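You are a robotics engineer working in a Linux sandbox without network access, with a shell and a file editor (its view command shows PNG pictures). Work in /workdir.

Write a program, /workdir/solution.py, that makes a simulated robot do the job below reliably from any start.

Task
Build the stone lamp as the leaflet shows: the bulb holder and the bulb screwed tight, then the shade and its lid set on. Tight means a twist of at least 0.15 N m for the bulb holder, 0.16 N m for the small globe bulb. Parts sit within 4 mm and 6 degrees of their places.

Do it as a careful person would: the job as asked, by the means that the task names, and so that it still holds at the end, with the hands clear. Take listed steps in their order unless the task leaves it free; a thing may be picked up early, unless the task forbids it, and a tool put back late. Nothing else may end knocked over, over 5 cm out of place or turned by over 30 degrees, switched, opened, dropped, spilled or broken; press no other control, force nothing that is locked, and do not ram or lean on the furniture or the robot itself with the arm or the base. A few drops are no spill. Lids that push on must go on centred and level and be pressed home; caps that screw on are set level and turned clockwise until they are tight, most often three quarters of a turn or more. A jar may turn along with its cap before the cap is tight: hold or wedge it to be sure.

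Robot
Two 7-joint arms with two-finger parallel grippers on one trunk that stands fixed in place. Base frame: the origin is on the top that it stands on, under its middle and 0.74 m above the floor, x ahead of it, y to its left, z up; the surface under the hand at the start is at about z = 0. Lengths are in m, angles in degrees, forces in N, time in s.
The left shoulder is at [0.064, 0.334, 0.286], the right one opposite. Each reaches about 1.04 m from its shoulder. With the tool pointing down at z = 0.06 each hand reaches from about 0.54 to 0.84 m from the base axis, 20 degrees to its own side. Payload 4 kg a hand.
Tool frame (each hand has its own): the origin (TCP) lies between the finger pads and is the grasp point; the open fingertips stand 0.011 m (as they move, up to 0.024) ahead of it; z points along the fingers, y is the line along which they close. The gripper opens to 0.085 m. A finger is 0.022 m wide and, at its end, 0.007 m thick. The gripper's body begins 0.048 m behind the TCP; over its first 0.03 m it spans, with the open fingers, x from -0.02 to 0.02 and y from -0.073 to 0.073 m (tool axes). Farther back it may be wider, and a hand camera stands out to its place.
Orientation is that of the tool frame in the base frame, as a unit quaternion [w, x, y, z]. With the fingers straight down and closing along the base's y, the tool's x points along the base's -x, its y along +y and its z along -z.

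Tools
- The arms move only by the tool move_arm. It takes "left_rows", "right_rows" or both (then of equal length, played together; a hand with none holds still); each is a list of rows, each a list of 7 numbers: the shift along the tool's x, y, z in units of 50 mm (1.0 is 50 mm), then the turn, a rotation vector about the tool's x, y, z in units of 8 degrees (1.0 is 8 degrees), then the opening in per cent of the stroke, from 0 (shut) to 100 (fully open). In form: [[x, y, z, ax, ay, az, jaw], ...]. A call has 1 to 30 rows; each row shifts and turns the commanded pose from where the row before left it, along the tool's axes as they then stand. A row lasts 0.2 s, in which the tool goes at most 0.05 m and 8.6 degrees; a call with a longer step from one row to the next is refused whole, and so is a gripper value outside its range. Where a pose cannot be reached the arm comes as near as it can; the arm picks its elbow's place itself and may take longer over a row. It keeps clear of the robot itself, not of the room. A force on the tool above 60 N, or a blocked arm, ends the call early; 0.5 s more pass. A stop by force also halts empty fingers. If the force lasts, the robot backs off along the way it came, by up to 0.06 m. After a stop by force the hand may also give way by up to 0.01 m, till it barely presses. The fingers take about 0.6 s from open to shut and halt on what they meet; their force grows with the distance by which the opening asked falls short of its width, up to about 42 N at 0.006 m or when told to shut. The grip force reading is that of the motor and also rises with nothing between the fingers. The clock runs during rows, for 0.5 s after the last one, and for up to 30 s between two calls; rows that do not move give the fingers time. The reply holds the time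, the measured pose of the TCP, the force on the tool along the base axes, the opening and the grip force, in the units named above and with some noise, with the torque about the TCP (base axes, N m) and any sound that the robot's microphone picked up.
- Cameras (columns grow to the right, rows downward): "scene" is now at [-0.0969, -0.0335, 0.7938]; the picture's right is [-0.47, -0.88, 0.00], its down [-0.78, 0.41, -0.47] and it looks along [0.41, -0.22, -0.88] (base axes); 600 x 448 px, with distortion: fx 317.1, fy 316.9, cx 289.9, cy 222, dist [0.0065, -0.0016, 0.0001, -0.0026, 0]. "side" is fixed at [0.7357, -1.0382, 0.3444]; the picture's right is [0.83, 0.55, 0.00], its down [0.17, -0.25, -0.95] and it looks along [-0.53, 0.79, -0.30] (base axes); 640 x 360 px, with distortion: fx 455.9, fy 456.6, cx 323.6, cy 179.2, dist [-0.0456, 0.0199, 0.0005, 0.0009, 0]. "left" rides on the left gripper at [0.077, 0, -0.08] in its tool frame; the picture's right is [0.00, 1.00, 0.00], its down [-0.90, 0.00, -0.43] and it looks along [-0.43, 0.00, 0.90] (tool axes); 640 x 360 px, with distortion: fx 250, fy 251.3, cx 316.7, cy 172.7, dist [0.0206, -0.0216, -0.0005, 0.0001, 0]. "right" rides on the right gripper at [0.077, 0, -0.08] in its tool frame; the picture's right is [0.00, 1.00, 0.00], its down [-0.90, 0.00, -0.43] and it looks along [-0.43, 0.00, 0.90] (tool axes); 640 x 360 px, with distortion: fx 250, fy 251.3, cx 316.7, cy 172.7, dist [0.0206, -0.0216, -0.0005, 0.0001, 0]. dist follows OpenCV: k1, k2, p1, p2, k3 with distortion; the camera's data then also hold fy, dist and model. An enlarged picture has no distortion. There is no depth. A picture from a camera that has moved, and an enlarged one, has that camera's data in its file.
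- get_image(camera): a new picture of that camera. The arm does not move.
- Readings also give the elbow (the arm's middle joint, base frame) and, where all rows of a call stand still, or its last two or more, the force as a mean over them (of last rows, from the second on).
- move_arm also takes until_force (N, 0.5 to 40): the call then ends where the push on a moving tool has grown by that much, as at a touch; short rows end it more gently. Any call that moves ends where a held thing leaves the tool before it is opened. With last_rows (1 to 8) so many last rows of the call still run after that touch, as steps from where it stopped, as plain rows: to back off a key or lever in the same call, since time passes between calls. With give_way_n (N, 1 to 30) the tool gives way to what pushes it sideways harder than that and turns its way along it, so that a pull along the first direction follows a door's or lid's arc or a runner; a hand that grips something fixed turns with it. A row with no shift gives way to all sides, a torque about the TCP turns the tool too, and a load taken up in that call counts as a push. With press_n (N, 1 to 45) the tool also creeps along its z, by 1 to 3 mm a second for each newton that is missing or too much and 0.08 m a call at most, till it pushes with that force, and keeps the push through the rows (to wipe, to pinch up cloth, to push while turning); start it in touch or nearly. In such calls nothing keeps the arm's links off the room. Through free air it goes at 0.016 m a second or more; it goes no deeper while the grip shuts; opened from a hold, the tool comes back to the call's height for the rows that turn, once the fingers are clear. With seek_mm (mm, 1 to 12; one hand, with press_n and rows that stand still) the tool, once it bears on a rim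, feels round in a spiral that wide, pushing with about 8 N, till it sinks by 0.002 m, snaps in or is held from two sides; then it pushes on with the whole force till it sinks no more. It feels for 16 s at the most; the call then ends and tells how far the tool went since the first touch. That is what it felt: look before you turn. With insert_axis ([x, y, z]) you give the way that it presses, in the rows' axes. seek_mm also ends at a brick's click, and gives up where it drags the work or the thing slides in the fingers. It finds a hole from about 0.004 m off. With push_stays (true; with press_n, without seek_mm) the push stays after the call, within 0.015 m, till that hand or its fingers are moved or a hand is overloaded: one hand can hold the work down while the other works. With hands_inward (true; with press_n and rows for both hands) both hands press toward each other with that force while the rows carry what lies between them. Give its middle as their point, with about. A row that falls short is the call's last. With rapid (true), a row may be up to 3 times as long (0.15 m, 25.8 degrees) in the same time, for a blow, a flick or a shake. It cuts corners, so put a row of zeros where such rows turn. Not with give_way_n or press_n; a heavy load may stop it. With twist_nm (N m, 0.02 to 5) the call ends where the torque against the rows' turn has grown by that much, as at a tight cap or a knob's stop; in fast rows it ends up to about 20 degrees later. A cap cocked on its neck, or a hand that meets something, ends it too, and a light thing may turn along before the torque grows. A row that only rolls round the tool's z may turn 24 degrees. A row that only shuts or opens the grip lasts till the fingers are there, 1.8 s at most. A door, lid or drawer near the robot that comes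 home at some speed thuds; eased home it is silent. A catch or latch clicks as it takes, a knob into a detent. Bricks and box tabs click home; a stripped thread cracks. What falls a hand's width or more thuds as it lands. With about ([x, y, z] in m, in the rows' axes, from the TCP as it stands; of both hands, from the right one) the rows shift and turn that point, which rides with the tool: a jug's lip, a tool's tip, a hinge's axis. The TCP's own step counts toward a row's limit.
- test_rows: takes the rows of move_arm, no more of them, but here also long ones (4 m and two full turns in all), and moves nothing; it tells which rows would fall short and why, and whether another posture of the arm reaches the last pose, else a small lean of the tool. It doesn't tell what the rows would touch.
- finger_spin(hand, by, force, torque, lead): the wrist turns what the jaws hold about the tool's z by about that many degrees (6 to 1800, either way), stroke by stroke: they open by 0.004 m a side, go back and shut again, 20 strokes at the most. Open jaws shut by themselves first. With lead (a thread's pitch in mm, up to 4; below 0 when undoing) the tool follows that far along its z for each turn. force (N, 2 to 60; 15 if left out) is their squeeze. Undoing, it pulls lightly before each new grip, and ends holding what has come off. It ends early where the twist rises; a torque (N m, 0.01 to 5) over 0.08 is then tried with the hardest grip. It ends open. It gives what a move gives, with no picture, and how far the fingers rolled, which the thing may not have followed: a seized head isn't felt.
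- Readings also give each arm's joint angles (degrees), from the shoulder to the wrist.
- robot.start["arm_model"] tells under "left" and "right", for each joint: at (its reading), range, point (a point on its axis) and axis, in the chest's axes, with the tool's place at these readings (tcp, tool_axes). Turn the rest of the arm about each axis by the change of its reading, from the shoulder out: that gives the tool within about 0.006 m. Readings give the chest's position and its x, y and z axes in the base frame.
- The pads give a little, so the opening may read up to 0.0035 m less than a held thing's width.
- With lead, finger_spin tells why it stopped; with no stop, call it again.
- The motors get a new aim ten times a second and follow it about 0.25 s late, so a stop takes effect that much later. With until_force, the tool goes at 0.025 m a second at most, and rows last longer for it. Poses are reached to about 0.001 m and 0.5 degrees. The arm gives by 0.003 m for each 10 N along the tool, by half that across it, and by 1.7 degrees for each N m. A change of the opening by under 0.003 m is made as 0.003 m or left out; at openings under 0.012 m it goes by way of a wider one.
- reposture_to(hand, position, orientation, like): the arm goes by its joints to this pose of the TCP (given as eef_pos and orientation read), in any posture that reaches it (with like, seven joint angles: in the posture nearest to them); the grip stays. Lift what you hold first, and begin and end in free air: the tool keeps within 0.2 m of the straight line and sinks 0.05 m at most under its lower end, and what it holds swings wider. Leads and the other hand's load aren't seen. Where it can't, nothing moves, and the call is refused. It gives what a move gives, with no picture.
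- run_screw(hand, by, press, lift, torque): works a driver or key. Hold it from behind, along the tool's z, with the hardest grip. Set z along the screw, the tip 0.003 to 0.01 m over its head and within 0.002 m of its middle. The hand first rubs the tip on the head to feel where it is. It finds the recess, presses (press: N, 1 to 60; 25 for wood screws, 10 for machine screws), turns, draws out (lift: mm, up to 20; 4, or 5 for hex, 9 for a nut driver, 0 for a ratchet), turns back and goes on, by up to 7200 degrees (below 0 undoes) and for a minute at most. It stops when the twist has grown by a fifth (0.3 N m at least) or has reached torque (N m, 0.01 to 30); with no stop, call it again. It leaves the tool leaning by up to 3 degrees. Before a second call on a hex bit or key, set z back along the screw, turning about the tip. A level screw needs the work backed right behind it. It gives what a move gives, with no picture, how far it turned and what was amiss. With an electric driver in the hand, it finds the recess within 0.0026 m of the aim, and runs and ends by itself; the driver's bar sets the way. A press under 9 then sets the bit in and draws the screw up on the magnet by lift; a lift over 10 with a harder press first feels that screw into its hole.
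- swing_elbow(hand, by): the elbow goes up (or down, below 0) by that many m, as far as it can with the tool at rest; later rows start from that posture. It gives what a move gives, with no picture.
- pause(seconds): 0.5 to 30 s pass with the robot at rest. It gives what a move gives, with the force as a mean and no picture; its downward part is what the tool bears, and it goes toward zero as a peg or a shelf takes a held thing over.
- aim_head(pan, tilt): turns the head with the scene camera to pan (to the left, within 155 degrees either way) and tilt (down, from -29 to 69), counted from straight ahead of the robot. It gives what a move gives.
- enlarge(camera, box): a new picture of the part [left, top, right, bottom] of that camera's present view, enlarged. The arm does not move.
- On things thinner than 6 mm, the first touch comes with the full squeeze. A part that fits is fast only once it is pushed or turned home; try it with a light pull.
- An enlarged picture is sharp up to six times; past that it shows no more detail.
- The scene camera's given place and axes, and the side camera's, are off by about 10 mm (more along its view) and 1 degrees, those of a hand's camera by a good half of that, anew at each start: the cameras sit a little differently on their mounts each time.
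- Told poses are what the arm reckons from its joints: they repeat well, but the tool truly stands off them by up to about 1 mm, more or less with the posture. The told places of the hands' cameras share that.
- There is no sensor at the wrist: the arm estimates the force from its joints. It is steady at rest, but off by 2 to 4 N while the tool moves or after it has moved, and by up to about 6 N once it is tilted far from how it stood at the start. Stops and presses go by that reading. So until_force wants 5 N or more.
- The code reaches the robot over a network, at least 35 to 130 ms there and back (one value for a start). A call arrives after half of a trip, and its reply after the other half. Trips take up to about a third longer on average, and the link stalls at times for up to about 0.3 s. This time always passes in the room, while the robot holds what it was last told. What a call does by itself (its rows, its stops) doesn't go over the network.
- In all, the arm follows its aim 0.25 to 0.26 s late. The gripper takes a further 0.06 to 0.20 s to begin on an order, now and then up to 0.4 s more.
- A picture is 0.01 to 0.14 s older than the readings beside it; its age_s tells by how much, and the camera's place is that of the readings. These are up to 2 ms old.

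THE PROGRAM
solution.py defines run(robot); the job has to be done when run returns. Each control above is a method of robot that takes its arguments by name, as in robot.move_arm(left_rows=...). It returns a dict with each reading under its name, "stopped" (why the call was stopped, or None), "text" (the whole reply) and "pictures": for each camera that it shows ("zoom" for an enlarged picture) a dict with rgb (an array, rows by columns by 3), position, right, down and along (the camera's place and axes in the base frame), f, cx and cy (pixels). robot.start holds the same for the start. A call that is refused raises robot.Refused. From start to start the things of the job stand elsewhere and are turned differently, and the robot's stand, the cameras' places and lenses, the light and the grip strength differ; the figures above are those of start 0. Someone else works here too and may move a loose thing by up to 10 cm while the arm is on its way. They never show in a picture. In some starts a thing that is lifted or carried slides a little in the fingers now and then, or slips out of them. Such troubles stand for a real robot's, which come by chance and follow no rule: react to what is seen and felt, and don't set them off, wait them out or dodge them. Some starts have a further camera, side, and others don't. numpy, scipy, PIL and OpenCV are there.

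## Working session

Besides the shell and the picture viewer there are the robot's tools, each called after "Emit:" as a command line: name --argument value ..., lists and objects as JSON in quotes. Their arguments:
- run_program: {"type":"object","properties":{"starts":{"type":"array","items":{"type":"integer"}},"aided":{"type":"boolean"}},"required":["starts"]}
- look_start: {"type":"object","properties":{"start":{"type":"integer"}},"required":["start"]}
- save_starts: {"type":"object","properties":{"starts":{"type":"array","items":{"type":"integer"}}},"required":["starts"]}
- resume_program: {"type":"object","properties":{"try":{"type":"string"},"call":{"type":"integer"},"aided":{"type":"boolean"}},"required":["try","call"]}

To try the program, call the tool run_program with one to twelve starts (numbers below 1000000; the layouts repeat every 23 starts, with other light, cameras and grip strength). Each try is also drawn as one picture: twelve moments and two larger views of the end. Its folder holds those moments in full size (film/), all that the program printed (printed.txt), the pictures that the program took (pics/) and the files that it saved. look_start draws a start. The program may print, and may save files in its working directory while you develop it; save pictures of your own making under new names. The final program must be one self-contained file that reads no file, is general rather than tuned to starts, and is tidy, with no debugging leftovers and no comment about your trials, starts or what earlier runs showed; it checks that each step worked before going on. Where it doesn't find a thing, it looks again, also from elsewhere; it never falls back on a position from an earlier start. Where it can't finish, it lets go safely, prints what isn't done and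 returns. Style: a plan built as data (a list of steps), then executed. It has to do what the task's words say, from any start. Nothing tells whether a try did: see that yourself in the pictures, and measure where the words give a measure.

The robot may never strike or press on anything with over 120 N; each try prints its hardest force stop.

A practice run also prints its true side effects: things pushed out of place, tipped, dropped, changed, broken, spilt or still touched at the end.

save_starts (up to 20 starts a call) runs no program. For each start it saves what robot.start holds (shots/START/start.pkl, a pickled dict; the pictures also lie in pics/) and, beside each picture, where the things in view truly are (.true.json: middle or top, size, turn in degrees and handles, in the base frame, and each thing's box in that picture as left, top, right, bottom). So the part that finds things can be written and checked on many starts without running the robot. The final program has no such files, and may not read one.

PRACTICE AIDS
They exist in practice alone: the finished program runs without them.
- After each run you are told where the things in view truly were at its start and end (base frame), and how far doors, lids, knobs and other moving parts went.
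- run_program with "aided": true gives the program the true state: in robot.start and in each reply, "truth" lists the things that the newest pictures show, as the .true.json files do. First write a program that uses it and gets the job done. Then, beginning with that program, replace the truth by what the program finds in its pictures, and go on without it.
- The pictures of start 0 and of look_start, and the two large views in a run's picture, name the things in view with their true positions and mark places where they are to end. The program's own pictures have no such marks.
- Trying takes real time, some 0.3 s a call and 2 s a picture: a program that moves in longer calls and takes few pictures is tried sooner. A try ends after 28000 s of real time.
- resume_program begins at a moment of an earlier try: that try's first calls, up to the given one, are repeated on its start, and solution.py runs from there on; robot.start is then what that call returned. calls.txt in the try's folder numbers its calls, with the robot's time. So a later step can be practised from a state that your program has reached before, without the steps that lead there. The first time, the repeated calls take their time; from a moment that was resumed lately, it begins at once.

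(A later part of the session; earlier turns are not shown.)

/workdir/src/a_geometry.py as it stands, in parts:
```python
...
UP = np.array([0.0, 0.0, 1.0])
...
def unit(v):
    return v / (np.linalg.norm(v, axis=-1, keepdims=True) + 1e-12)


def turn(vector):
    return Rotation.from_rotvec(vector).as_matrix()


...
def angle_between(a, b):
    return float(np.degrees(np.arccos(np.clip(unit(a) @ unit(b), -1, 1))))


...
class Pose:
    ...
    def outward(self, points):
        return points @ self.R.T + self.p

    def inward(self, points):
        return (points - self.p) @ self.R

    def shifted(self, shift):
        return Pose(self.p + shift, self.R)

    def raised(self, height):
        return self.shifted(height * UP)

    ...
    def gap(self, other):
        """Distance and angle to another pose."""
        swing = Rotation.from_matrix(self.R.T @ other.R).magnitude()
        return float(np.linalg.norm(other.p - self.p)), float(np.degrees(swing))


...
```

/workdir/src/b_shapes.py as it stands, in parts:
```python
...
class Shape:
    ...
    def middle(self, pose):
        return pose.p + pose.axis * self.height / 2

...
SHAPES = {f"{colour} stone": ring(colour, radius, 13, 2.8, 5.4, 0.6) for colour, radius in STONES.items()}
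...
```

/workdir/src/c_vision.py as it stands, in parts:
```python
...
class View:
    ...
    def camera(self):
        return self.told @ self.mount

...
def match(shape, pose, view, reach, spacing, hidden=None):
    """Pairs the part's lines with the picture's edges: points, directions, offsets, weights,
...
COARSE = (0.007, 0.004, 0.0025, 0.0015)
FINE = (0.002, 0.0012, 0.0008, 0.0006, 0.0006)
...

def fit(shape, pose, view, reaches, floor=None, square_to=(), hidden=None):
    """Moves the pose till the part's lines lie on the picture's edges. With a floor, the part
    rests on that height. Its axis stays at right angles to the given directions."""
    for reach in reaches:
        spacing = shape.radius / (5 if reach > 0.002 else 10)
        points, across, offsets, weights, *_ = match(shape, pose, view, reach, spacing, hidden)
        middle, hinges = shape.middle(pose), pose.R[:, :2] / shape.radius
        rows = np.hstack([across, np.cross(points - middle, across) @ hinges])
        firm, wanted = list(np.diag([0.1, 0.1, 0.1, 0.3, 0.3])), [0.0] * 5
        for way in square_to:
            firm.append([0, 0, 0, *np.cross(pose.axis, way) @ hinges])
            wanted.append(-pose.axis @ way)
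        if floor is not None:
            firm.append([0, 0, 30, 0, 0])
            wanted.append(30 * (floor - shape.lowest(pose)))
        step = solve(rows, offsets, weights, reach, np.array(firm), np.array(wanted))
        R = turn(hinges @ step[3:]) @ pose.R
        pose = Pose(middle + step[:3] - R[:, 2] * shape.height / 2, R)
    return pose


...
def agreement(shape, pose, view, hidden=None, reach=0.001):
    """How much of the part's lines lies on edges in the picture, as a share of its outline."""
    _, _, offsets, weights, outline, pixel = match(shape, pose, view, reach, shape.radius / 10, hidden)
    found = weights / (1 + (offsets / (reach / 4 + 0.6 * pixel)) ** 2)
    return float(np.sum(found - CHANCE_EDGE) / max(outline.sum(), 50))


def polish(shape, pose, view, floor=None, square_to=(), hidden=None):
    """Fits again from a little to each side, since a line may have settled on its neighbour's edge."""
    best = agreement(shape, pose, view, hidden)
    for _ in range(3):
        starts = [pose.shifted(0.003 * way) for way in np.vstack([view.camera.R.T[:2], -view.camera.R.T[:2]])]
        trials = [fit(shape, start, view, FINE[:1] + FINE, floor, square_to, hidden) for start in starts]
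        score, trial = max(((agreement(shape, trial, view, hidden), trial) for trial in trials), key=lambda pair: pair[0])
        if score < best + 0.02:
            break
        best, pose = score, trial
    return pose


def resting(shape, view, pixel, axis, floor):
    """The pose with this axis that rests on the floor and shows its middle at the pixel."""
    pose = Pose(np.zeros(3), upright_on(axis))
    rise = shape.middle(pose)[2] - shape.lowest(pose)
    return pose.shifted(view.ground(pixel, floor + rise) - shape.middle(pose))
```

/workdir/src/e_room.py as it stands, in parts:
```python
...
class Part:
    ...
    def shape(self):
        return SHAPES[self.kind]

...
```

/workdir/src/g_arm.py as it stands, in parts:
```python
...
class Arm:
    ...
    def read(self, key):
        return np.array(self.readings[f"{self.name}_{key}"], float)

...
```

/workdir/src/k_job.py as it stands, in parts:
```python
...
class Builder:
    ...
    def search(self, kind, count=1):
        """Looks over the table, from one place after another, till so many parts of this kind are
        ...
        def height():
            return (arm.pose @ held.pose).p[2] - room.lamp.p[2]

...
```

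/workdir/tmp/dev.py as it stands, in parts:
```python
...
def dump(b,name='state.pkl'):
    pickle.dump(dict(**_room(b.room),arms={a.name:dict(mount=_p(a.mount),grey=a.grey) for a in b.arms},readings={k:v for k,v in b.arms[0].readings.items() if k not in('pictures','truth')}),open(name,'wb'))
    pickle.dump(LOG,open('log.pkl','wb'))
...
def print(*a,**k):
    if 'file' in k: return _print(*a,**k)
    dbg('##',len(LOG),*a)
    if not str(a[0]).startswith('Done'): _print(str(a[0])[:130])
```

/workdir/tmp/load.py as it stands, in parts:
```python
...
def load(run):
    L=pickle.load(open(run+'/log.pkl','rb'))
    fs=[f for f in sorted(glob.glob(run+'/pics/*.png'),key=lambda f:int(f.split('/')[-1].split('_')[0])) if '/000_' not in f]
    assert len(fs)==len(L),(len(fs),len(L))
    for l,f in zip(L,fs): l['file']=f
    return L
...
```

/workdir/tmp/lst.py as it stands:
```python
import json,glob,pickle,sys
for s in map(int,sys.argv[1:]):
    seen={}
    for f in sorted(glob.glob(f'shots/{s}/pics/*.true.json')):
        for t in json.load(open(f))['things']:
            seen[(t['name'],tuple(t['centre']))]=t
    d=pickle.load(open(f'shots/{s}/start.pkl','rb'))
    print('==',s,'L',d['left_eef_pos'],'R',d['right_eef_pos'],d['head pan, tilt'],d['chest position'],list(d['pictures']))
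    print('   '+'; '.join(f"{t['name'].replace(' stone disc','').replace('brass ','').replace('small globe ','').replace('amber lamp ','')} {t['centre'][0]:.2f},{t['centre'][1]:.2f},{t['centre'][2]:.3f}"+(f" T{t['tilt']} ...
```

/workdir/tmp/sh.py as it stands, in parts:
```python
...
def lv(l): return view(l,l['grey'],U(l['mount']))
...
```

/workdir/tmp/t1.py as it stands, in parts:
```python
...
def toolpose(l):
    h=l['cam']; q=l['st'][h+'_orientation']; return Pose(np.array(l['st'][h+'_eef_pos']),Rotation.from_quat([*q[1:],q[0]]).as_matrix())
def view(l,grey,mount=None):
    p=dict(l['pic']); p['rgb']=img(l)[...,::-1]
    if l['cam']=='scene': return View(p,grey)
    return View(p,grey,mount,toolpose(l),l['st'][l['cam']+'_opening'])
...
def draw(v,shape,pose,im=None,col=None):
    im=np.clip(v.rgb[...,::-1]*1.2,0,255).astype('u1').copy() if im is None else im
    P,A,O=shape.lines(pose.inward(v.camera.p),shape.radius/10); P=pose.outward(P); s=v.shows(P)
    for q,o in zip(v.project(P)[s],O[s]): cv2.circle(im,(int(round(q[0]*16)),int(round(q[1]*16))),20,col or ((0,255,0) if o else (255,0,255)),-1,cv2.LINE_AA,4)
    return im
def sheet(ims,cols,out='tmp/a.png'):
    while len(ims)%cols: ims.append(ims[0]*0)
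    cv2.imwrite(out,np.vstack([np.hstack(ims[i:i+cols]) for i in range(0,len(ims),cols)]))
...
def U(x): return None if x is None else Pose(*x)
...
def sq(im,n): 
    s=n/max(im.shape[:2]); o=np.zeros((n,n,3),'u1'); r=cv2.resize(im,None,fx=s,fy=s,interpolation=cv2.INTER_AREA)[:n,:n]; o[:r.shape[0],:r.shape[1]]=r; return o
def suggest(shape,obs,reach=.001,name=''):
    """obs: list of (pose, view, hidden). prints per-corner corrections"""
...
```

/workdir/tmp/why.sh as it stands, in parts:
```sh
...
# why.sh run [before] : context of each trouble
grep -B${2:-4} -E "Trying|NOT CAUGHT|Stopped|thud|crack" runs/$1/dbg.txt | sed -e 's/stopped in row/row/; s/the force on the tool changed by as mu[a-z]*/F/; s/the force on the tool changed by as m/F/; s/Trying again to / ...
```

View /workdir/tmp/a.png

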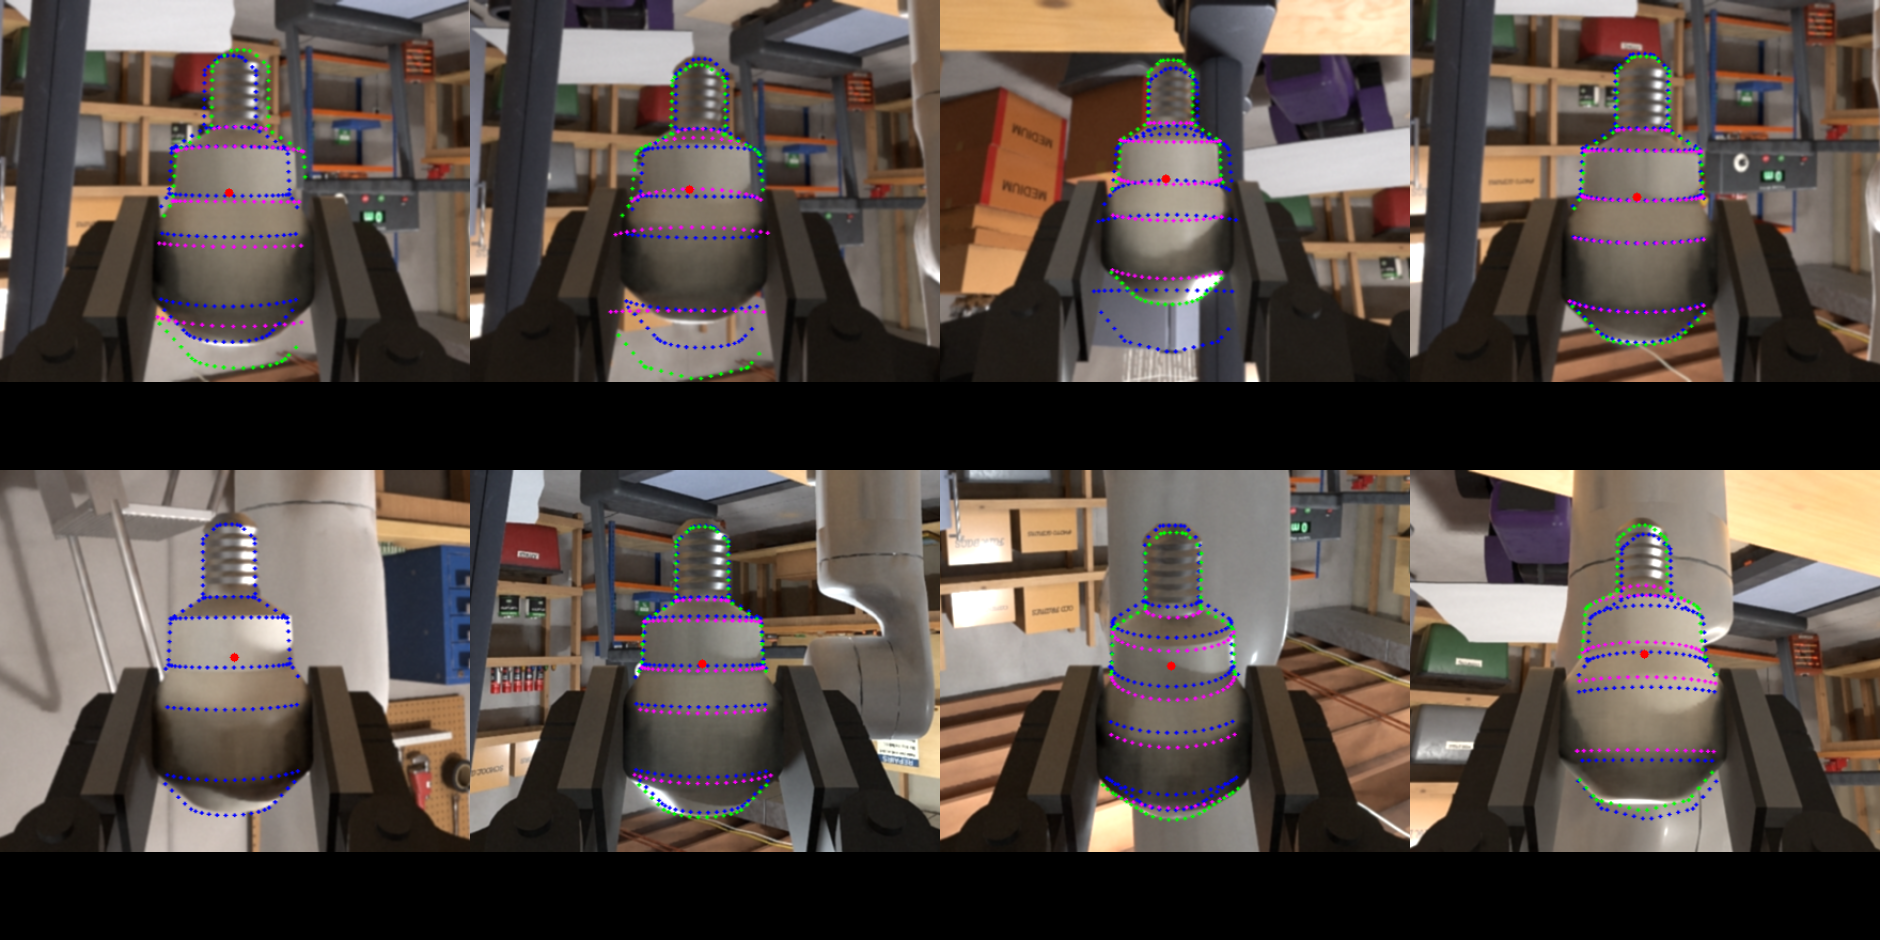

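```bash
cd /workdir && cat tmp/dry0.txt; cat > tmp/t32.py <<'E'
exec(open('tmp/sh.py').read().split("if __name__")[0])
import glob,multiprocessing as mp,collections
exec(open('tmp/var.py').read())
def one(r):
    L=load(r); out=[]; rng=np.random.default_rng(1); seen=collections.Counter()
    for i,l in enumerate(L):
        if 'by' not in l or 'room' not in l or l['by'][0]!='check_grip' or i+1>=len(L): continue
        k=l['held'][0]
        if ONLY and k.split()[-1] not in ONLY: continue
        g=k.split()[-1]; seen[g]+=1
        if g in('stone','spacer') and seen[g]%2: continue
        sh=SHAPES[k]; v=lv(l); tool=toolpose(l); plan=U(l['held'][1]); ref=U(L[i+1]['held'][1]) if L[i+1]['held'] else plan
        if (r[5:],i) in (('032_start6',168),('032_start6',170),('032_start6',493)): continue
        if (r[5:],i) in (('032_start6',165),('032_start3',143)): ref=plan
        ref=tool@ref
        if g=='shade': ref=fit(sh,ref,v,FINE,square_to=[tool.R[:,1]])
        for n in range(4):
            st=ref
            if n:
                a=rng.uniform(0,6.28); d=tool.R@[np.cos(a),0,np.sin(a)]*(0,.002,.005,.008)[n]; c=ref.outward(UP*sh.band[1:].mean()); R=turn(tool.R[:,1]*np.radians(rng.normal()*(0,2,4,7)[n]))
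                st=Pose(c+d+R@(ref.p-c),R@ref.R)
            res=[]
            for f in VARIANTS:
                t=time.time(); p,s=f(sh,st,v,tool); res.append((np.linalg.norm((p.p-ref.p)[:2])*1e3,abs(p.p-ref.p)[2]*1e3,angle_between(p.axis,ref.axis),s,time.time()-t))
            out.append((g,n,r[5:],i,res))
    return out
ONLY=sys.argv[1:]
with mp.Pool(2) as P: O=sum(P.map(one,[r for r in sorted(glob.glob('runs/0[23][0-9]_start*')) if r[5:8] in RUNNOS]),[])
for g in sorted({o[0] for o in O}):
    for j,f in enumerate(VARIANTS):
        s=f'{g:7s}{f.__name__:5s}'
        for n in range(4):
            A=np.array([o[4][j] for o in O if o[:2]==(g,n)]); bad=(A[:,0]>2.5)|(A[:,1]>3)|(A[:,2]>6)
            s+=f' | bad {bad.sum():2d}/{len(A)} med {np.median(A[:,0]):.1f} sc {A[~bad,3].min():.2f}/{np.median(A[:,3]):.2f}'+(f' badsc {A[bad,3].max():.2f}' if bad.any() else '           ')
        print(s,f'{A[:,4].mean():.2f}s')
pickle.dump(O,open('tmp/o32.pkl','wb'))
E
python3 - <<'E'
s=open('/workdir/src/c_vision.py').read()
s=s.replace('''def fit(shape, pose, view, reaches, floor=None, square_to=(), hidden=None):
    """Moves the pose till the part's lines lie on the picture's edges. With a floor, the part
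    rests on that height. Its axis stays at right angles to the given directions."""
''','''def fit(shape, pose, view, reaches, floor=None, square_to=(), hidden=None, gripped=False):
    """Moves the pose till the part's lines lie on the picture's edges. With a floor, the part
    rests on that height. Its axis stays at right angles to the given directions. A gripped
    part stays midway between the pads."""
''')
s=s.replace('''        for way in square_to:
''','''        if gripped:
            square_to = [view.tool.R[:, 1]]
            firm.append([*6 * square_to[0], 0, 0])
            wanted.append(-6 * view.tool.inward(middle)[1])
        for way in square_to:
''')
open('/workdir/src/c_vision.py','w').write(s)
E
cat > tmp/var.py <<'E'
RUNNOS=('021','027','032')
def old(sh,place,v,tool):
    T=[fit(sh,s,v,r,square_to=[tool.R[:,1]]) for s,r in ((place, FINE), (place, COARSE + FINE), (place.raised(-0.006), COARSE + FINE))]
    p=max(T,key=lambda p:agreement(sh,p,v)); return p,agreement(sh,p,v)
def multi(sh,place,v,tool,pen=8,penang=.002):
    down=unit(np.cross(tool.R[:,1],sh.middle(place)-v.camera.p))
    T=[fit(sh,place,v,FINE,gripped=True)]+[fit(sh,place.shifted(d*down),v,COARSE[1:]+FINE,gripped=True) for d in (0,.004,-.004,.008,-.008)]
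    p=max(T,key=lambda p:agreement(sh,p,v)-pen*place.gap(p)[0]-penang*place.gap(p)[1]); return p,agreement(sh,p,v)
def nop(sh,place,v,tool):
    import copy; v2=copy.copy(v); v2.cache={sh.paint:np.zeros(v.rgb.shape[:2],'f4')}
    return multi(sh,place,v2,tool)
VARIANTS=[old,multi,nop]
E
time OMP_NUM_THREADS=1 python3 tmp/t32.py
```

```text
0 34s r1405 <7,0s>
1 40s r1458 <8,0s> <5,0s>
2 35s r1396 <6,0s>
3 31s r1605 <8,0s> <8,0s> <6,0s> <3,0s>
4 33s r1410 <5,0s>
5 28s r1379 <6,0s>
6 41s r1508 <8,0s>
7 44s r1234 
8 37s r1459 <6,0s>
9 39s r1500 <10,1s> <5,0s> <7,0s> liR0 limit-13
10 26s r1341 
11 32s r1304 <6,0s>
bulb   old   | bad  1/17 med 0.0 sc 0.13/0.29 badsc 0.16 | bad  1/17 med 0.1 sc 0.13/0.28 badsc 0.18 | bad  6/17 med 0.2 sc 0.14/0.24 badsc 0.32 | bad  7/17 med 0.0 sc 0.15/0.29 badsc 0.48 0.11s
bulb   multi | bad  2/17 med 1.0 sc 0.01/0.20 badsc 0.20 | bad  4/17 med 1.4 sc 0.01/0.20 badsc 0.25 | bad  5/17 med 1.0 sc 0.04/0.20 badsc 0.22 | bad  8/17 med 1.9 sc 0.02/0.20 badsc 0.24 0.21s
bulb   nop   | bad  2/17 med 1.0 sc -0.01/0.10 badsc 0.07 | bad  7/17 med 2.3 sc -0.02/0.10 badsc 0.15 | bad  8/17 med 2.3 sc -0.02/0.10 badsc 0.15 | bad 12/17 med 2.9 sc -0.01/0.11 badsc 0.15 0.23s
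holder old   | bad  0/8 med 0.0 sc 0.63/0.70            | bad  0/8 med 0.0 sc 0.62/0.70            | bad  3/8 med 0.0 sc 0.62/0.65 badsc 0.53 | bad  0/8 med 0.0 sc 0.62/0.69            0.11s
holder multi | bad  0/8 med 0.9 sc 0.35/0.51            | bad  0/8 med 0.9 sc 0.35/0.50            | bad  0/8 med 0.9 sc 0.34/0.51            | bad  0/8 med 0.9 sc 0.35/0.50            0.22s
holder nop   | bad  0/8 med 0.7 sc 0.25/0.39            | bad  0/8 med 0.7 sc 0.25/0.39            | bad  0/8 med 0.8 sc 0.25/0.38            | bad  0/8 med 0.7 sc 0.25/0.39            0.25s
lid    old   | bad  0/9 med 0.0 sc 0.36/0.40            | bad  0/9 med 0.0 sc 0.35/0.40            | bad  3/9 med 0.0 sc 0.36/0.40 badsc 0.31 | bad  2/9 med 0.0 sc 0.35/0.39 badsc 0.27 0.08s
lid    multi | bad  0/9 med 0.9 sc 0.25/0.37            | bad  0/9 med 1.0 sc 0.25/0.37            | bad  0/9 med 0.9 sc 0.25/0.36            | bad  1/9 med 1.0 sc 0.25/0.35 badsc 0.27 0.16s
lid    nop   | bad  0/9 med 0.3 sc 0.16/0.22            | bad  0/9 med 0.9 sc 0.15/0.24            | bad  1/9 med 0.9 sc 0.14/0.21 badsc 0.17 | bad  1/9 med 0.9 sc 0.16/0.22 badsc 0.17 0.18s
shade  old   | bad  0/12 med 0.0 sc 0.41/0.59            | bad  0/12 med 0.1 sc 0.34/0.42            | bad  0/12 med 0.0 sc 0.26/0.58            | bad  3/12 med 0.6 sc 0.08/0.45 badsc 0.49 0.14s
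shade  multi | bad  0/12 med 1.0 sc 0.16/0.40            | bad  1/12 med 1.2 sc 0.17/0.37 badsc 0.24 | bad  2/12 med 1.1 sc 0.30/0.36 badsc 0.17 | bad  6/12 med 1.9 sc 0.14/0.23 badsc 0.33 0.27s
shade  nop   | bad  1/12 med 1.1 sc 0.12/0.38 badsc 0.16 | bad  3/12 med 1.0 sc 0.11/0.35 badsc 0.43 | bad  6/12 med 1.0 sc 0.23/0.32 badsc 0.33 | bad  9/12 med 2.0 sc 0.27/0.20 badsc 0.33 0.29s
spacer old   | bad  1/28 med 0.0 sc 0.40/0.60 badsc 0.39 | bad  2/28 med 0.0 sc 0.39/0.59 badsc 0.42 | bad  7/28 med 0.3 sc 0.41/0.57 badsc 0.38 | bad 13/28 med 0.8 sc 0.51/0.52 badsc 0.45 0.08s
spacer multi | bad  9/28 med 0.7 sc 0.27/0.40 badsc 0.38 | bad  8/28 med 0.8 sc 0.26/0.42 badsc 0.44 | bad  9/28 med 0.8 sc 0.27/0.41 badsc 0.42 | bad 13/28 med 0.9 sc 0.32/0.39 badsc 0.39 0.16s
spacer nop   | bad  6/28 med 0.8 sc 0.13/0.29 badsc 0.40 | bad 10/28 med 0.9 sc 0.19/0.30 badsc 0.39 | bad  9/28 med 0.9 sc 0.13/0.30 badsc 0.39 | bad 10/28 med 1.0 sc 0.17/0.28 badsc 0.30 0.19s
stone  old   | bad  0/41 med 0.0 sc 0.34/0.52            | bad  2/41 med 0.0 sc 0.35/0.52 badsc 0.50 | bad  2/41 med 0.0 sc 0.35/0.52 badsc 0.51 | bad 15/41 med 0.1 sc 0.44/0.49 badsc 0.49 0.07s
stone  multi | bad  5/41 med 0.9 sc 0.10/0.36 badsc 0.38 | bad  8/41 med 0.8 sc 0.11/0.35 badsc 0.30 | bad  7/41 med 1.0 sc 0.04/0.34 badsc 0.34 | bad 12/41 med 1.0 sc 0.12/0.34 badsc 0.44 0.14s
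stone  nop   | bad  4/41 med 1.0 sc -0.00/0.20 badsc 0.20 | bad  4/41 med 0.8 sc -0.00/0.20 badsc 0.13 | bad  5/41 med 0.8 sc -0.01/0.21 badsc 0.20 | bad  9/41 med 0.8 sc 0.07/0.19 badsc 0.17 0.17s
real	1m55.844s
user	1m51.162s
sys	0m1.336s
```

```bash
cd /workdir && cat > tmp/t33.py <<'E'
exec(open('tmp/sh.py').read().split("if __name__")[0])
import glob
for r in sorted(glob.glob('runs/0[23][0-9]_start*')):
    if r[5:8] not in ('021','027','032'): continue
    L=load(r)
    for h in ('left','right'):
        Y=[(SHAPES[l['held'][0]].middle(U(L[i+1]['held'][1]))[1]*1e3,l['held'][0][:2]) for i,l in enumerate(L[:-1]) if l['by'][0]=='check_grip' and l['cam']==h and L[i+1]['held']]
        print(r[5:],h,' '.join(f'{k}{y:.1f}' for y,k in Y))
E
python3 tmp/t33.py
```

```text
021_start0 left gr-0.5 re-1.1 re-0.4 bl1.2 bl0.7 pu-0.3
021_start0 right sp-0.0 sp-0.1 sp0.4 ye0.1 sp-0.2 sp0.4
021_start4 left bl0.6 ye-0.4 ye-0.6 sp0.4 sp0.2 bu0.1 sh-0.5 sh-0.3 li-0.9
021_start4 right gr0.3 sp-0.3 re-0.0 sp0.4 sp-0.9 pu-0.3 sp-0.4 wh-0.0 ho0.3
027_start0 left gr-0.8 re-0.6 bl-0.6 pu-0.7
027_start0 right sp0.1 sp0.1 sp0.4 ye0.0 ye0.2 ye0.2 ye0.4 sp0.8 sp0.6 wh0.0 wh-0.2 ho0.5 bu-0.6 sh0.3 li0.5
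027_start1 left re0.3 ye0.5 bu-0.7 sh0.9 sh0.8 li0.8
027_start1 right gr0.6 sp0.3 sp0.4 bl0.6 sp-0.0 sp0.2 pu0.9 sp-0.0 wh0.4 ho0.2
027_start2 left re-0.6 ye0.1 wh-1.6 wh-2.4 bu-1.9 bu-2.2 sh-0.2 li0.1
027_start2 right gr-0.4 sp-0.5 sp0.9 bl-0.2 sp0.0 sp0.4 pu-0.2 sp0.4 ho0.6 bu-0.1 bu-0.1 bu0.1 bu0.1
032_start16 left gr-0.5 sp-1.1 bl-0.5 bl-0.5 sp-0.8 ye-0.7 sp-1.0 wh-0.9 ho0.3 bu0.3 bu0.4
032_start16 right re-0.4 sp0.1 sp-0.2 sp-0.1 pu0.2 sh-1.3 sh-1.2 li0.1
032_start17 left sp-0.6 sp-0.5 sp-0.9 sp-1.0 sp0.5
032_start17 right gr2.1 gr1.8 sp2.3 sp2.2 re2.1 re2.2 bl1.6 bl1.9 ye2.0 ye2.3
032_start3 left sp-0.7 sp-0.3 sp-1.8 ho-0.6 bu-0.2
032_start3 right gr-0.9 sp-0.2 sp-0.4 re-0.7 bl-1.0 sp-0.6 ye-1.2 pu-0.2 wh-0.9 sh-0.8 li-0.1
032_start6 left sp1.0 sp0.7 sp0.6 sp-1.5 sp-1.0 sp-0.8 pu0.8 pu0.9 sp-1.1 ho0.8 bu2.1 bu1.5 bu0.8 bu1.1 sh-0.0 sh0.2
032_start6 right gr0.7 gr1.1 re0.4 re0.8 bl1.5 bl1.1 ye0.8 ye0.7 wh1.0 wh1.0 li-0.1 li-0.3
032_start7 left gr0.2 sp1.2 re0.9 re1.2 bl0.6 bl1.5 bl-0.1 bl1.1 sp1.4 sp1.1 ye-0.2 sp-0.6
032_start7 right sp0.5
032_start8 left gr-1.3 sp-0.4 sp-1.1 bl0.0 sp-0.4 ye-1.0 ye-0.8 pu-0.2 wh-0.2 wh0.2 bu-0.9
032_start8 right sp-0.9 re0.2 sp-0.3 sp0.4 ho-0.5 sh-0.7 li-0.5
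```

```bash
cd /workdir && python3 - <<'E'
import re,glob
for r in sorted(glob.glob('/workdir/runs/0[23][0-9]_start*')):
    try: T=open(r+'/dbg.txt').read().split('\n')
    except: continue
    o=[]
    for t in T:
        m=re.match(r'\d+ (\w+).* lean (\S+) slant',t)
        if m: k,lean=m[1],float(m[2])
        m=re.search(r'grip pic (\d+).*moved (\[.*?\]) lean (\S+)',t)
        if m:
            v=eval(m[2]); d=float(m[3])-lean; lean=float(m[3])
            if max(map(abs,v))>3.2 or abs(d)>6: o.append(f'{k}{m[1]} {v} {d:.0f}')
    if o: print(r[14:],'; '.join(o))
s=open('/workdir/src/c_vision.py').read()
s=s.replace('''            firm.append([*6 * square_to[0], 0, 0])
            wanted.append(-6 * view.tool.inward(middle)[1])''','''            weight = 4.0 if reach > 0.002 else 0.5
            firm.append([*weight * square_to[0], 0, 0])
            wanted.append(-weight * view.tool.inward(middle)[1])''')
open('/workdir/src/c_vision.py','w').write(s)
E
cat >> tmp/var.py <<'E'
def grid(sh,place,v,tool,pen=8,penang=.002):
    T=[fit(sh,place,v,FINE,gripped=True)]+[fit(sh,place.shifted(tool.R@[x,0,z]),v,COARSE[1:]+FINE,gripped=True) for x in (0,.006,-.006) for z in (0,.006,-.006)]
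    p=max(T,key=lambda p:agreement(sh,p,v)-pen*place.gap(p)[0]-penang*place.gap(p)[1]); return p,agreement(sh,p,v)
VARIANTS=[multi,grid]
E
time OMP_NUM_THREADS=1 python3 tmp/t32.py;  cat tmp/dry0.txt | tail -11
```

```text
021_start0 blue87 [-1.0, 1.2, 3.6] -1
027_start0 yellow92 [-0.5, 0.0, -0.7] 8; yellow94 [1.1, 0.2, -0.3] -8; yellow96 [-1.1, -0.1, 0.2] 6; white118 [0.4, 0.0, -2.7] 6
027_start2 bulb131 [5.3, -0.1, -5.2] -0; bulb142 [1.2, 0.1, -3.9] -6; bulb151 [4.4, -1.9, -0.6] -4
032_start16 blue85 [-4.6, -0.5, 3.2] 3; spacer103 [-4.0, -0.2, 6.9] -3; bulb145 [-0.3, 0.3, -3.6] -3; shade155 [-1.0, -1.3, 6.8] 1
032_start17 green61 [-5.1, 2.1, 4.7] 1; spacer100 [-2.3, 2.3, 5.0] 1; red139 [-3.5, 2.1, 4.9] 0; spacer162 [-1.4, -0.9, -0.2] 6; blue169 [-3.0, 1.6, 4.6] 1; yellow205 [-3.4, 2.0, 5.1] 2
032_start3 spacer68 [-0.2, -0.2, -2.6] 11
032_start6 green64 [-2.9, 0.7, 3.9] 2; blue88 [-1.0, 1.5, 3.5] 10; spacer114 [-3.8, -1.5, 2.6] -7; purple123 [-1.5, 0.8, 3.6] 2; white149 [-3.4, 1.0, 2.7] 9; bulb165 [4.2, 2.1, -9.4] 3; bulb168 [-0.6, -0.6, -3.8] 14; bulb170 [0.2, -0.6, 7.9] -21; shade512 [0.7, -0.0, 5.1] -1; lid519 [-0.4, -0.1, 3.4] -0
032_start7 blue98 [0.5, 0.6, -0.4] 11; blue100 [1.1, 0.8, 1.1] -14; blue102 [-1.0, -1.6, -1.9] 13; spacer110 [-0.7, 1.4, -0.4] 9
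032_start8 spacer82 [-1.7, -0.4, 1.1] 6; yellow99 [-1.0, -1.0, -2.3] 8; white121 [-2.4, -0.2, -0.7] 6
bulb   multi | bad  1/17 med 0.1 sc 0.12/0.29 badsc 0.18 | bad  1/17 med 0.1 sc 0.12/0.27 badsc 0.18 | bad  2/17 med 0.1 sc 0.07/0.28 badsc 0.28 | bad  6/17 med 0.1 sc 0.13/0.26 badsc 0.31 0.19s
bulb   grid  | bad  1/17 med 0.1 sc 0.12/0.29 badsc 0.18 | bad  1/17 med 0.1 sc 0.12/0.27 badsc 0.18 | bad  1/17 med 0.2 sc 0.06/0.29 badsc 0.15 | bad  4/17 med 0.1 sc 0.12/0.27 badsc 0.30 0.33s
holder multi | bad  0/8 med 0.0 sc 0.62/0.69            | bad  0/8 med 0.0 sc 0.62/0.69            | bad  0/8 med 0.0 sc 0.62/0.68            | bad  0/8 med 0.0 sc 0.62/0.68            0.20s
holder grid  | bad  0/8 med 0.0 sc 0.62/0.69            | bad  0/8 med 0.0 sc 0.62/0.69            | bad  0/8 med 0.0 sc 0.62/0.68            | bad  0/8 med 0.0 sc 0.62/0.69            0.32s
lid    multi | bad  0/9 med 0.0 sc 0.35/0.40            | bad  0/9 med 0.1 sc 0.33/0.40            | bad  0/9 med 0.0 sc 0.33/0.39            | bad  1/9 med 0.0 sc 0.33/0.40 badsc 0.30 0.12s
lid    grid  | bad  0/9 med 0.0 sc 0.36/0.40            | bad  0/9 med 0.1 sc 0.33/0.40            | bad  0/9 med 0.0 sc 0.35/0.40            | bad  0/9 med 0.1 sc 0.34/0.40            0.20s
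shade  multi | bad  0/12 med 0.1 sc 0.41/0.59            | bad  0/12 med 0.1 sc 0.29/0.53            | bad  1/12 med 0.1 sc 0.23/0.54 badsc 0.50 | bad  5/12 med 1.2 sc 0.14/0.38 badsc 0.50 0.23s
shade  grid  | bad  0/12 med 0.1 sc 0.41/0.59            | bad  0/12 med 0.1 sc 0.41/0.58            | bad  1/12 med 0.1 sc 0.30/0.54 badsc 0.50 | bad  5/12 med 0.6 sc 0.14/0.49 badsc 0.51 0.37s
spacer multi | bad  1/28 med 0.0 sc 0.34/0.60 badsc 0.62 | bad  2/28 med 0.0 sc 0.39/0.60 badsc 0.51 | bad  4/28 med 0.1 sc 0.40/0.57 badsc 0.45 | bad  4/28 med 0.2 sc 0.39/0.57 badsc 0.38 0.14s
spacer grid  | bad  2/28 med 0.0 sc 0.39/0.60 badsc 0.52 | bad  2/28 med 0.0 sc 0.40/0.60 badsc 0.51 | bad  2/28 med 0.0 sc 0.40/0.59 badsc 0.54 | bad  6/28 med 0.2 sc 0.48/0.58 badsc 0.53 0.23s
stone  multi | bad  1/41 med 0.1 sc 0.32/0.52 badsc 0.48 | bad  0/41 med 0.1 sc 0.34/0.51            | bad  2/41 med 0.1 sc 0.31/0.52 badsc 0.51 | bad  2/41 med 0.1 sc 0.33/0.52 badsc 0.46 0.12s
stone  grid  | bad  0/41 med 0.1 sc 0.33/0.52            | bad  1/41 med 0.1 sc 0.34/0.52 badsc 0.51 | bad  1/41 med 0.1 sc 0.33/0.52 badsc 0.51 | bad  2/41 med 0.1 sc 0.33/0.52 badsc 0.51 0.21s
10 26s r1341 
11 32s r1304 <6,0s>
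12 50s r745 puL32 spacer on: no hand can get at the spacer. STOP put the spacer on: the spacer is nowhere to be seen
13 61s r1292 <7,0s>
14 67s r1669 <5,0s> <14,1s> <8,0s> <6,0s> <3,0s>
15 61s r1761 <6,0s> <8,0s> <5,0s> <8,1s> <8,0s> <10,1s> <14,1s> <3,0s>
16 32s r800 puL15 spacer on: no hand can get at the spacer. STOP put the spacer on: the spacer is nowhere to be seen
17 32s r1520 <7,0s>
18 45s r1447 <5,0s> <4,1s>
19 61s r1248 <8,0s> <8,1s> hoL0 bulb on: no hand can get at the bulb. STOP put the bulb on: the bulb is nowhere to be seen
20 57s r1389 
real	1m39.186s
user	1m39.973s
sys	0m0.362s
```

```bash
cd /workdir && python3 - <<'E'
import pickle,numpy as np
O=pickle.load(open('/workdir/tmp/o32.pkl','rb'))
for g,n,r,i,res in O:
    a=res[1]
    if (a[0]>2.5 or a[1]>3 or a[2]>6) and (n<3 or g in('shade','bulb')): print(g,n,r,i,np.round(a[:4],2))
E
tail -2 tmp/dry0.txt; python3 tmp/lst.py 12 16 19
```

```text
shade 3 027_start1 138 [1.31 4.31 0.83 0.48]
shade 2 027_start1 140 [1.13 4.21 0.93 0.5 ]
shade 3 027_start1 140 [1.14 4.22 0.94 0.5 ]
bulb 3 027_start2 153 [ 0.84  0.25 13.88  0.12]
shade 3 027_start2 161 [7.89 1.08 6.17 0.06]
spacer 0 032_start16 103 [0.83 5.13 7.64 0.41]
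spacer 1 032_start16 103 [0.95 5.32 8.72 0.43]
spacer 2 032_start16 103 [0.25 4.69 0.05 0.4 ]
bulb 3 032_start16 145 [3.51 2.02 0.73 0.24]
bulb 3 032_start3 154 [5.35 0.65 4.47 0.3 ]
spacer 0 032_start6 114 [0.44 4.47 4.2  0.52]
spacer 1 032_start6 114 [0.44 4.5  4.18 0.51]
spacer 2 032_start6 114 [0.44 4.58 4.04 0.54]
stone 1 032_start6 151 [0.89 0.64 6.78 0.51]
stone 2 032_start6 151 [0.9  0.67 6.82 0.51]
bulb 0 032_start6 165 [3.81 0.4  2.67 0.18]
bulb 1 032_start6 165 [3.71 0.39 2.56 0.18]
bulb 2 032_start6 165 [1.21 0.83 7.27 0.15]
bulb 3 032_start6 172 [6.09 1.37 5.39 0.27]
shade 3 032_start6 514 [10.52  2.5   7.22  0.07]
shade 3 032_start8 145 [0.49 3.01 0.9  0.51]
21 42s r1478 <4,0s>
22 no leaflet
== 12 L [0.4425, 0.4311, 0.3234] R [0.376, -0.0212, 0.2716] [14.5, 57.5] [-0.0002, 0.0, 0.2858] ['scene', 'right', 'left', 'side']
   shade 0.51,-0.21,0.046 T18; blue 0.37,0.30,0.019; shade lid 0.43,-0.03,0.026; spacer 0.35,-0.15,0.017; spacer 0.39,0.06,0.017; spacer 0.41,-0.16,0.017; spacer 0.48,-0.11,0.017; spacer 0.54,0.13,0.005 T180; bulb holder 0.30,0.07,0.030; green 0.41,0.39,0.019; lamp leaflet 0.63,0.37,0.133 Y-90.0; purple 0.47,0.27,0.019; red 0.24,0.51,0.016 T21; bulb 0.44,-0.26,0.013 T75; white 0.24,0.38,0.016 T34; yellow 0.46,0.49,0.019
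== 16 L [0.4566, -0.0566, 0.3676] R [0.3962, -0.4709, 0.3198] [-28.9, 63.2] [0.0001, -0.0, 0.2857] ['scene', 'right', 'left', 'side']
   shade 0.37,-0.48,0.051; blue 0.18,-0.10,0.019; shade lid 0.22,-0.65,0.014; spacer 0.28,-0.42,0.017; spacer 0.28,-0.55,0.017; spacer 0.32,-0.41,0.017; spacer 0.37,-0.30,0.017; spacer 0.42,-0.38,0.011 T90; bulb holder 0.19,-0.39,0.030; green 0.15,0.01,0.019; lamp leaflet 0.53,-0.01,0.133 Y-90.0; purple 0.27,0.11,0.019; red 0.17,0.10,0.019; bulb 0.27,-0.35,0.026 T75; white 0.27,0.02,0.019; yellow 0.38,0.05,0.019
== 19 L [0.4807, 0.4041, 0.3533] R [0.4576, -0.0482, 0.2675] [10.2, 63.2] [0.0001, 0.0002, 0.2858] ['scene', 'right', 'left', 'side']
   shade 0.43,-0.21,0.045 T15; blue 0.35,0.19,0.019; shade lid 0.28,-0.25,0.014; spacer 0.29,-0.15,0.017; spacer 0.34,-0.25,0.005; spacer 0.34,0.05,0.017; spacer 0.34,-0.19,0.017; spacer 0.39,-0.12,0.017; bulb holder 0.18,-0.06,0.030; green 0.30,0.38,0.019; lamp leaflet 0.53,0.39,0.133 Y-90.0; purple 0.33,0.30,0.019; red 0.14,0.42,0.016 T22; bulb 0.27,0.02,0.025 T75; white 0.20,0.35,0.019; yellow 0.36,0.54,0.007
```

```bash
cd /workdir && python3 - <<'E'
s=open('/workdir/src/c_vision.py').read()
a=s.index('def polish('); b=s.index('def resting(')
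s=s[:a]+'''def polish(shape, pose, view, ways, worth, **terms):
    """Fits anew from a little way off along two directions, since lines may settle on their
    neighbours' edges, and returns the pose that is worth most."""
    best = fit(shape, pose, view, FINE, **terms)
    for stride, reaches in ((0.006, COARSE[1:] + FINE), (0.003, FINE)):
        starts = [pose.shifted(stride * ways @ steps) for steps in product((-1, 0, 1), repeat=2)]
        pose = best = max([best] + [fit(shape, start, view, reaches, **terms) for start in starts], key=worth)
    return best


def fit_in_hand(shape, place, view):
    """Where a gripped part is, which may have slid from its place between the pads."""
    def worth(pose):
        far, swing = place.gap(pose)
        return agreement(shape, pose, view) - 8 * far - 0.002 * swing

    return polish(shape, place, view, view.tool.R[:, ::2], worth, gripped=True)


'''+s[b:]
open('/workdir/src/c_vision.py','w').write(s)
E
cat >> tmp/var.py <<'E'
def pol(sh,place,v,tool):
    p=fit_in_hand(sh,place,v); return p,agreement(sh,p,v)
VARIANTS=[pol]
E
time OMP_NUM_THREADS=1 python3 tmp/t32.py; python3 - <<'E'
import pickle,numpy as np
O=pickle.load(open('/workdir/tmp/o32.pkl','rb'))
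for g,n,r,i,res in O:
    a=res[0]
    if (a[0]>2.5 or a[1]>3 or a[2]>6) and (n<3 or g in('shade','bulb')): print(g,n,r,i,np.round(a[:4],2))
E
```

```text
bulb   pol   | bad  1/17 med 0.2 sc 0.12/0.29 badsc 0.18 | bad  1/17 med 0.2 sc 0.12/0.29 badsc 0.18 | bad  0/17 med 0.1 sc 0.13/0.29            | bad  3/17 med 0.2 sc 0.12/0.28 badsc 0.27 0.25s
holder pol   | bad  0/8 med 0.0 sc 0.62/0.69            | bad  0/8 med 0.0 sc 0.62/0.69            | bad  0/8 med 0.0 sc 0.62/0.69            | bad  0/8 med 0.0 sc 0.62/0.70            0.26s
lid    pol   | bad  0/9 med 0.0 sc 0.36/0.42            | bad  0/9 med 0.0 sc 0.36/0.40            | bad  0/9 med 0.0 sc 0.36/0.41            | bad  0/9 med 0.1 sc 0.36/0.40            0.17s
shade  pol   | bad  0/12 med 0.1 sc 0.41/0.59            | bad  0/12 med 0.1 sc 0.42/0.58            | bad  0/12 med 0.1 sc 0.40/0.58            | bad  4/12 med 0.3 sc 0.42/0.54 badsc 0.51 0.32s
spacer pol   | bad  2/28 med 0.0 sc 0.41/0.61 badsc 0.52 | bad  2/28 med 0.0 sc 0.40/0.60 badsc 0.52 | bad  2/28 med 0.0 sc 0.40/0.60 badsc 0.54 | bad  3/28 med 0.0 sc 0.49/0.60 badsc 0.52 0.19s
stone  pol   | bad  0/41 med 0.1 sc 0.33/0.52            | bad  1/41 med 0.1 sc 0.34/0.52 badsc 0.51 | bad  0/41 med 0.1 sc 0.33/0.52            | bad  3/41 med 0.1 sc 0.33/0.52 badsc 0.51 0.17s
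bulb 3 027_start2 153 [ 4.34  1.55 12.19  0.17]
shade 3 027_start2 161 [4.07 0.07 4.45 0.16]
spacer 0 032_start16 103 [0.86 5.21 7.92 0.44]
spacer 1 032_start16 103 [0.84 5.18 7.77 0.46]
spacer 2 032_start16 103 [0.84 5.33 7.86 0.46]
spacer 0 032_start6 114 [0.44 4.47 4.2  0.52]
spacer 1 032_start6 114 [0.44 4.54 4.27 0.52]
spacer 2 032_start6 114 [0.44 4.58 4.04 0.54]
stone 1 032_start6 151 [0.9  0.67 6.82 0.51]
bulb 0 032_start6 165 [3.81 0.4  2.67 0.18]
bulb 1 032_start6 165 [3.71 0.39 2.56 0.18]
bulb 3 032_start6 165 [3.06 0.57 0.18 0.16]
bulb 3 032_start6 172 [6.09 1.37 5.39 0.27]
shade 3 032_start6 512 [0.8  5.82 4.82 0.18]
shade 3 032_start6 514 [10.49  2.49  7.21  0.08]
shade 3 032_start8 145 [0.49 3.01 0.9  0.51]
real	0m51.541s
user	1m38.024s
sys	0m0.312s
```

```bash
cd /workdir && cat >> tmp/var.py <<'E'
_fe=find_edges; MODE=[0]
def find_edges(view, paint, points, across, outline, reach):
    return _fe(view,paint,points,across,outline&(MODE[0]==0),reach)
def plainv(sh,place,v,tool):
    MODE[0]=1; r=pol(sh,place,v,tool); MODE[0]=0; return r
VARIANTS=[pol,plainv]
E
OMP_NUM_THREADS=1 python3 tmp/t32.py bulb shade; python3 - <<'E'
import pickle,numpy as np
O=pickle.load(open('/workdir/tmp/o32.pkl','rb'))
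for g,n,r,i,res in O:
    if n==0 and g=='bulb': print(g,n,r,i,np.round(res[0][:4],2),np.round(res[1][:4],2))
E
cat > tmp/t34.py <<'E'
exec(open('tmp/sh.py').read().split("if __name__")[0])
import glob
sh=SHAPES['bulb']; obs=[]; ims=[]
for r in sorted(glob.glob('runs/0[23][0-9]_start*')):
    if r[5:8] not in ('021','027','032'): continue
    L=load(r)
    for i,l in enumerate(L[:-1]):
        if l['by'][0]=='check_grip' and l['held'][0]=='bulb' and L[i+1]['held'] and (r[5:],i) not in (('032_start6',165),('032_start6',168),('032_start6',170)):
            v=lv(l); p=fit(sh,toolpose(l)@U(L[i+1]['held'][1]),v,FINE,gripped=True); obs.append((p,v,None))
            im=draw(v,sh,p); h=im.shape[1]//2; ims.append(sq(im[:,h-130:h+130],620)[:,:450])
suggest(sh,obs,.0015); sheet(ims[::2][:8],4)
E
python3 tmp/t34.py
```

```text
bulb   pol   | bad  1/17 med 0.2 sc 0.12/0.29 badsc 0.18 | bad  2/17 med 0.1 sc 0.13/0.29 badsc 0.18 | bad  3/17 med 0.2 sc 0.13/0.29 badsc 0.27 | bad  2/17 med 0.2 sc 0.12/0.29 badsc 0.50 0.23s
bulb   plainv | bad  2/17 med 0.3 sc 0.22/0.33 badsc 0.33 | bad  2/17 med 0.3 sc 0.22/0.33 badsc 0.33 | bad  4/17 med 0.4 sc 0.20/0.33 badsc 0.35 | bad  4/17 med 0.5 sc 0.21/0.30 badsc 0.36 0.23s
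shade  pol   | bad  0/12 med 0.1 sc 0.41/0.59            | bad  0/12 med 0.1 sc 0.41/0.58            | bad  0/12 med 0.1 sc 0.41/0.58            | bad  0/12 med 0.6 sc 0.26/0.54            0.30s
shade  plainv | bad  0/12 med 0.6 sc 0.52/0.74            | bad  0/12 med 0.6 sc 0.52/0.74            | bad  0/12 med 0.9 sc 0.51/0.68            | bad  1/12 med 1.0 sc 0.40/0.70 badsc 0.63 0.30s
bulb 0 021_start4 132 [0.16 0.32 0.03 0.39] [0.01 0.01 0.04 0.3 ]
bulb 0 027_start0 133 [0.04 0.01 0.   0.43] [0.04 0.02 0.1  0.41]
bulb 0 027_start1 131 [0.63 0.05 0.39 0.35] [0.9  0.04 0.69 0.38]
bulb 0 027_start2 131 [0.16 0.01 0.19 0.72] [0.26 0.15 0.4  0.58]
bulb 0 027_start2 133 [0.02 0.   0.02 0.74] [0.32 0.27 0.51 0.59]
bulb 0 027_start2 142 [0.01 0.   0.01 0.23] [0.16 0.01 1.74 0.33]
bulb 0 027_start2 144 [0.03 0.   0.03 0.15] [0.11 0.   0.46 0.28]
bulb 0 027_start2 146 [0.19 0.02 0.51 0.14] [0.1  0.01 0.5  0.27]
bulb 0 027_start2 151 [0.09 0.03 0.15 0.31] [0.07 0.02 0.13 0.28]
bulb 0 027_start2 153 [0.93 0.08 0.8  0.28] [0.83 0.08 0.88 0.28]
bulb 0 032_start16 145 [0.26 0.05 0.21 0.29] [0.38 0.06 0.27 0.34]
bulb 0 032_start16 147 [0.01 0.   0.02 0.31] [0.28 0.04 0.47 0.4 ]
bulb 0 032_start3 143 [0.57 0.29 0.21 0.12] [1.23 0.25 0.01 0.29]
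bulb 0 032_start3 154 [0.27 0.03 0.13 0.37] [0.26 0.   0.11 0.39]
bulb 0 032_start6 165 [3.81 0.4  2.67 0.18] [3.12 0.63 3.35 0.28]
bulb 0 032_start6 172 [0.22 0.04 0.06 0.23] [6.28 1.43 5.66 0.33]
bulb 0 032_start8 137 [0.18 0.   0.28 0.16] [0.12 0.   0.19 0.22]
 (2.5+0.1,0.0+0.0)n88q0.49 (5.4+0.0,2.8-0.3)n184q0.62 (5.4+0.1,15.0+0.1)n302q0.49 (12.0-0.1,19.2-0.1)n526q0.48 (12.4+0.0,28.4+0.3)n461q0.33 (16.5-0.0,35.5-0.3)n362q0.31 (16.5-0.0,47.6+0.2)n492q0.45 (8.7-0.0,55.9-0.0)n265q0.60 (0.0-0.1,57.9-0.4)n27q0.87
```

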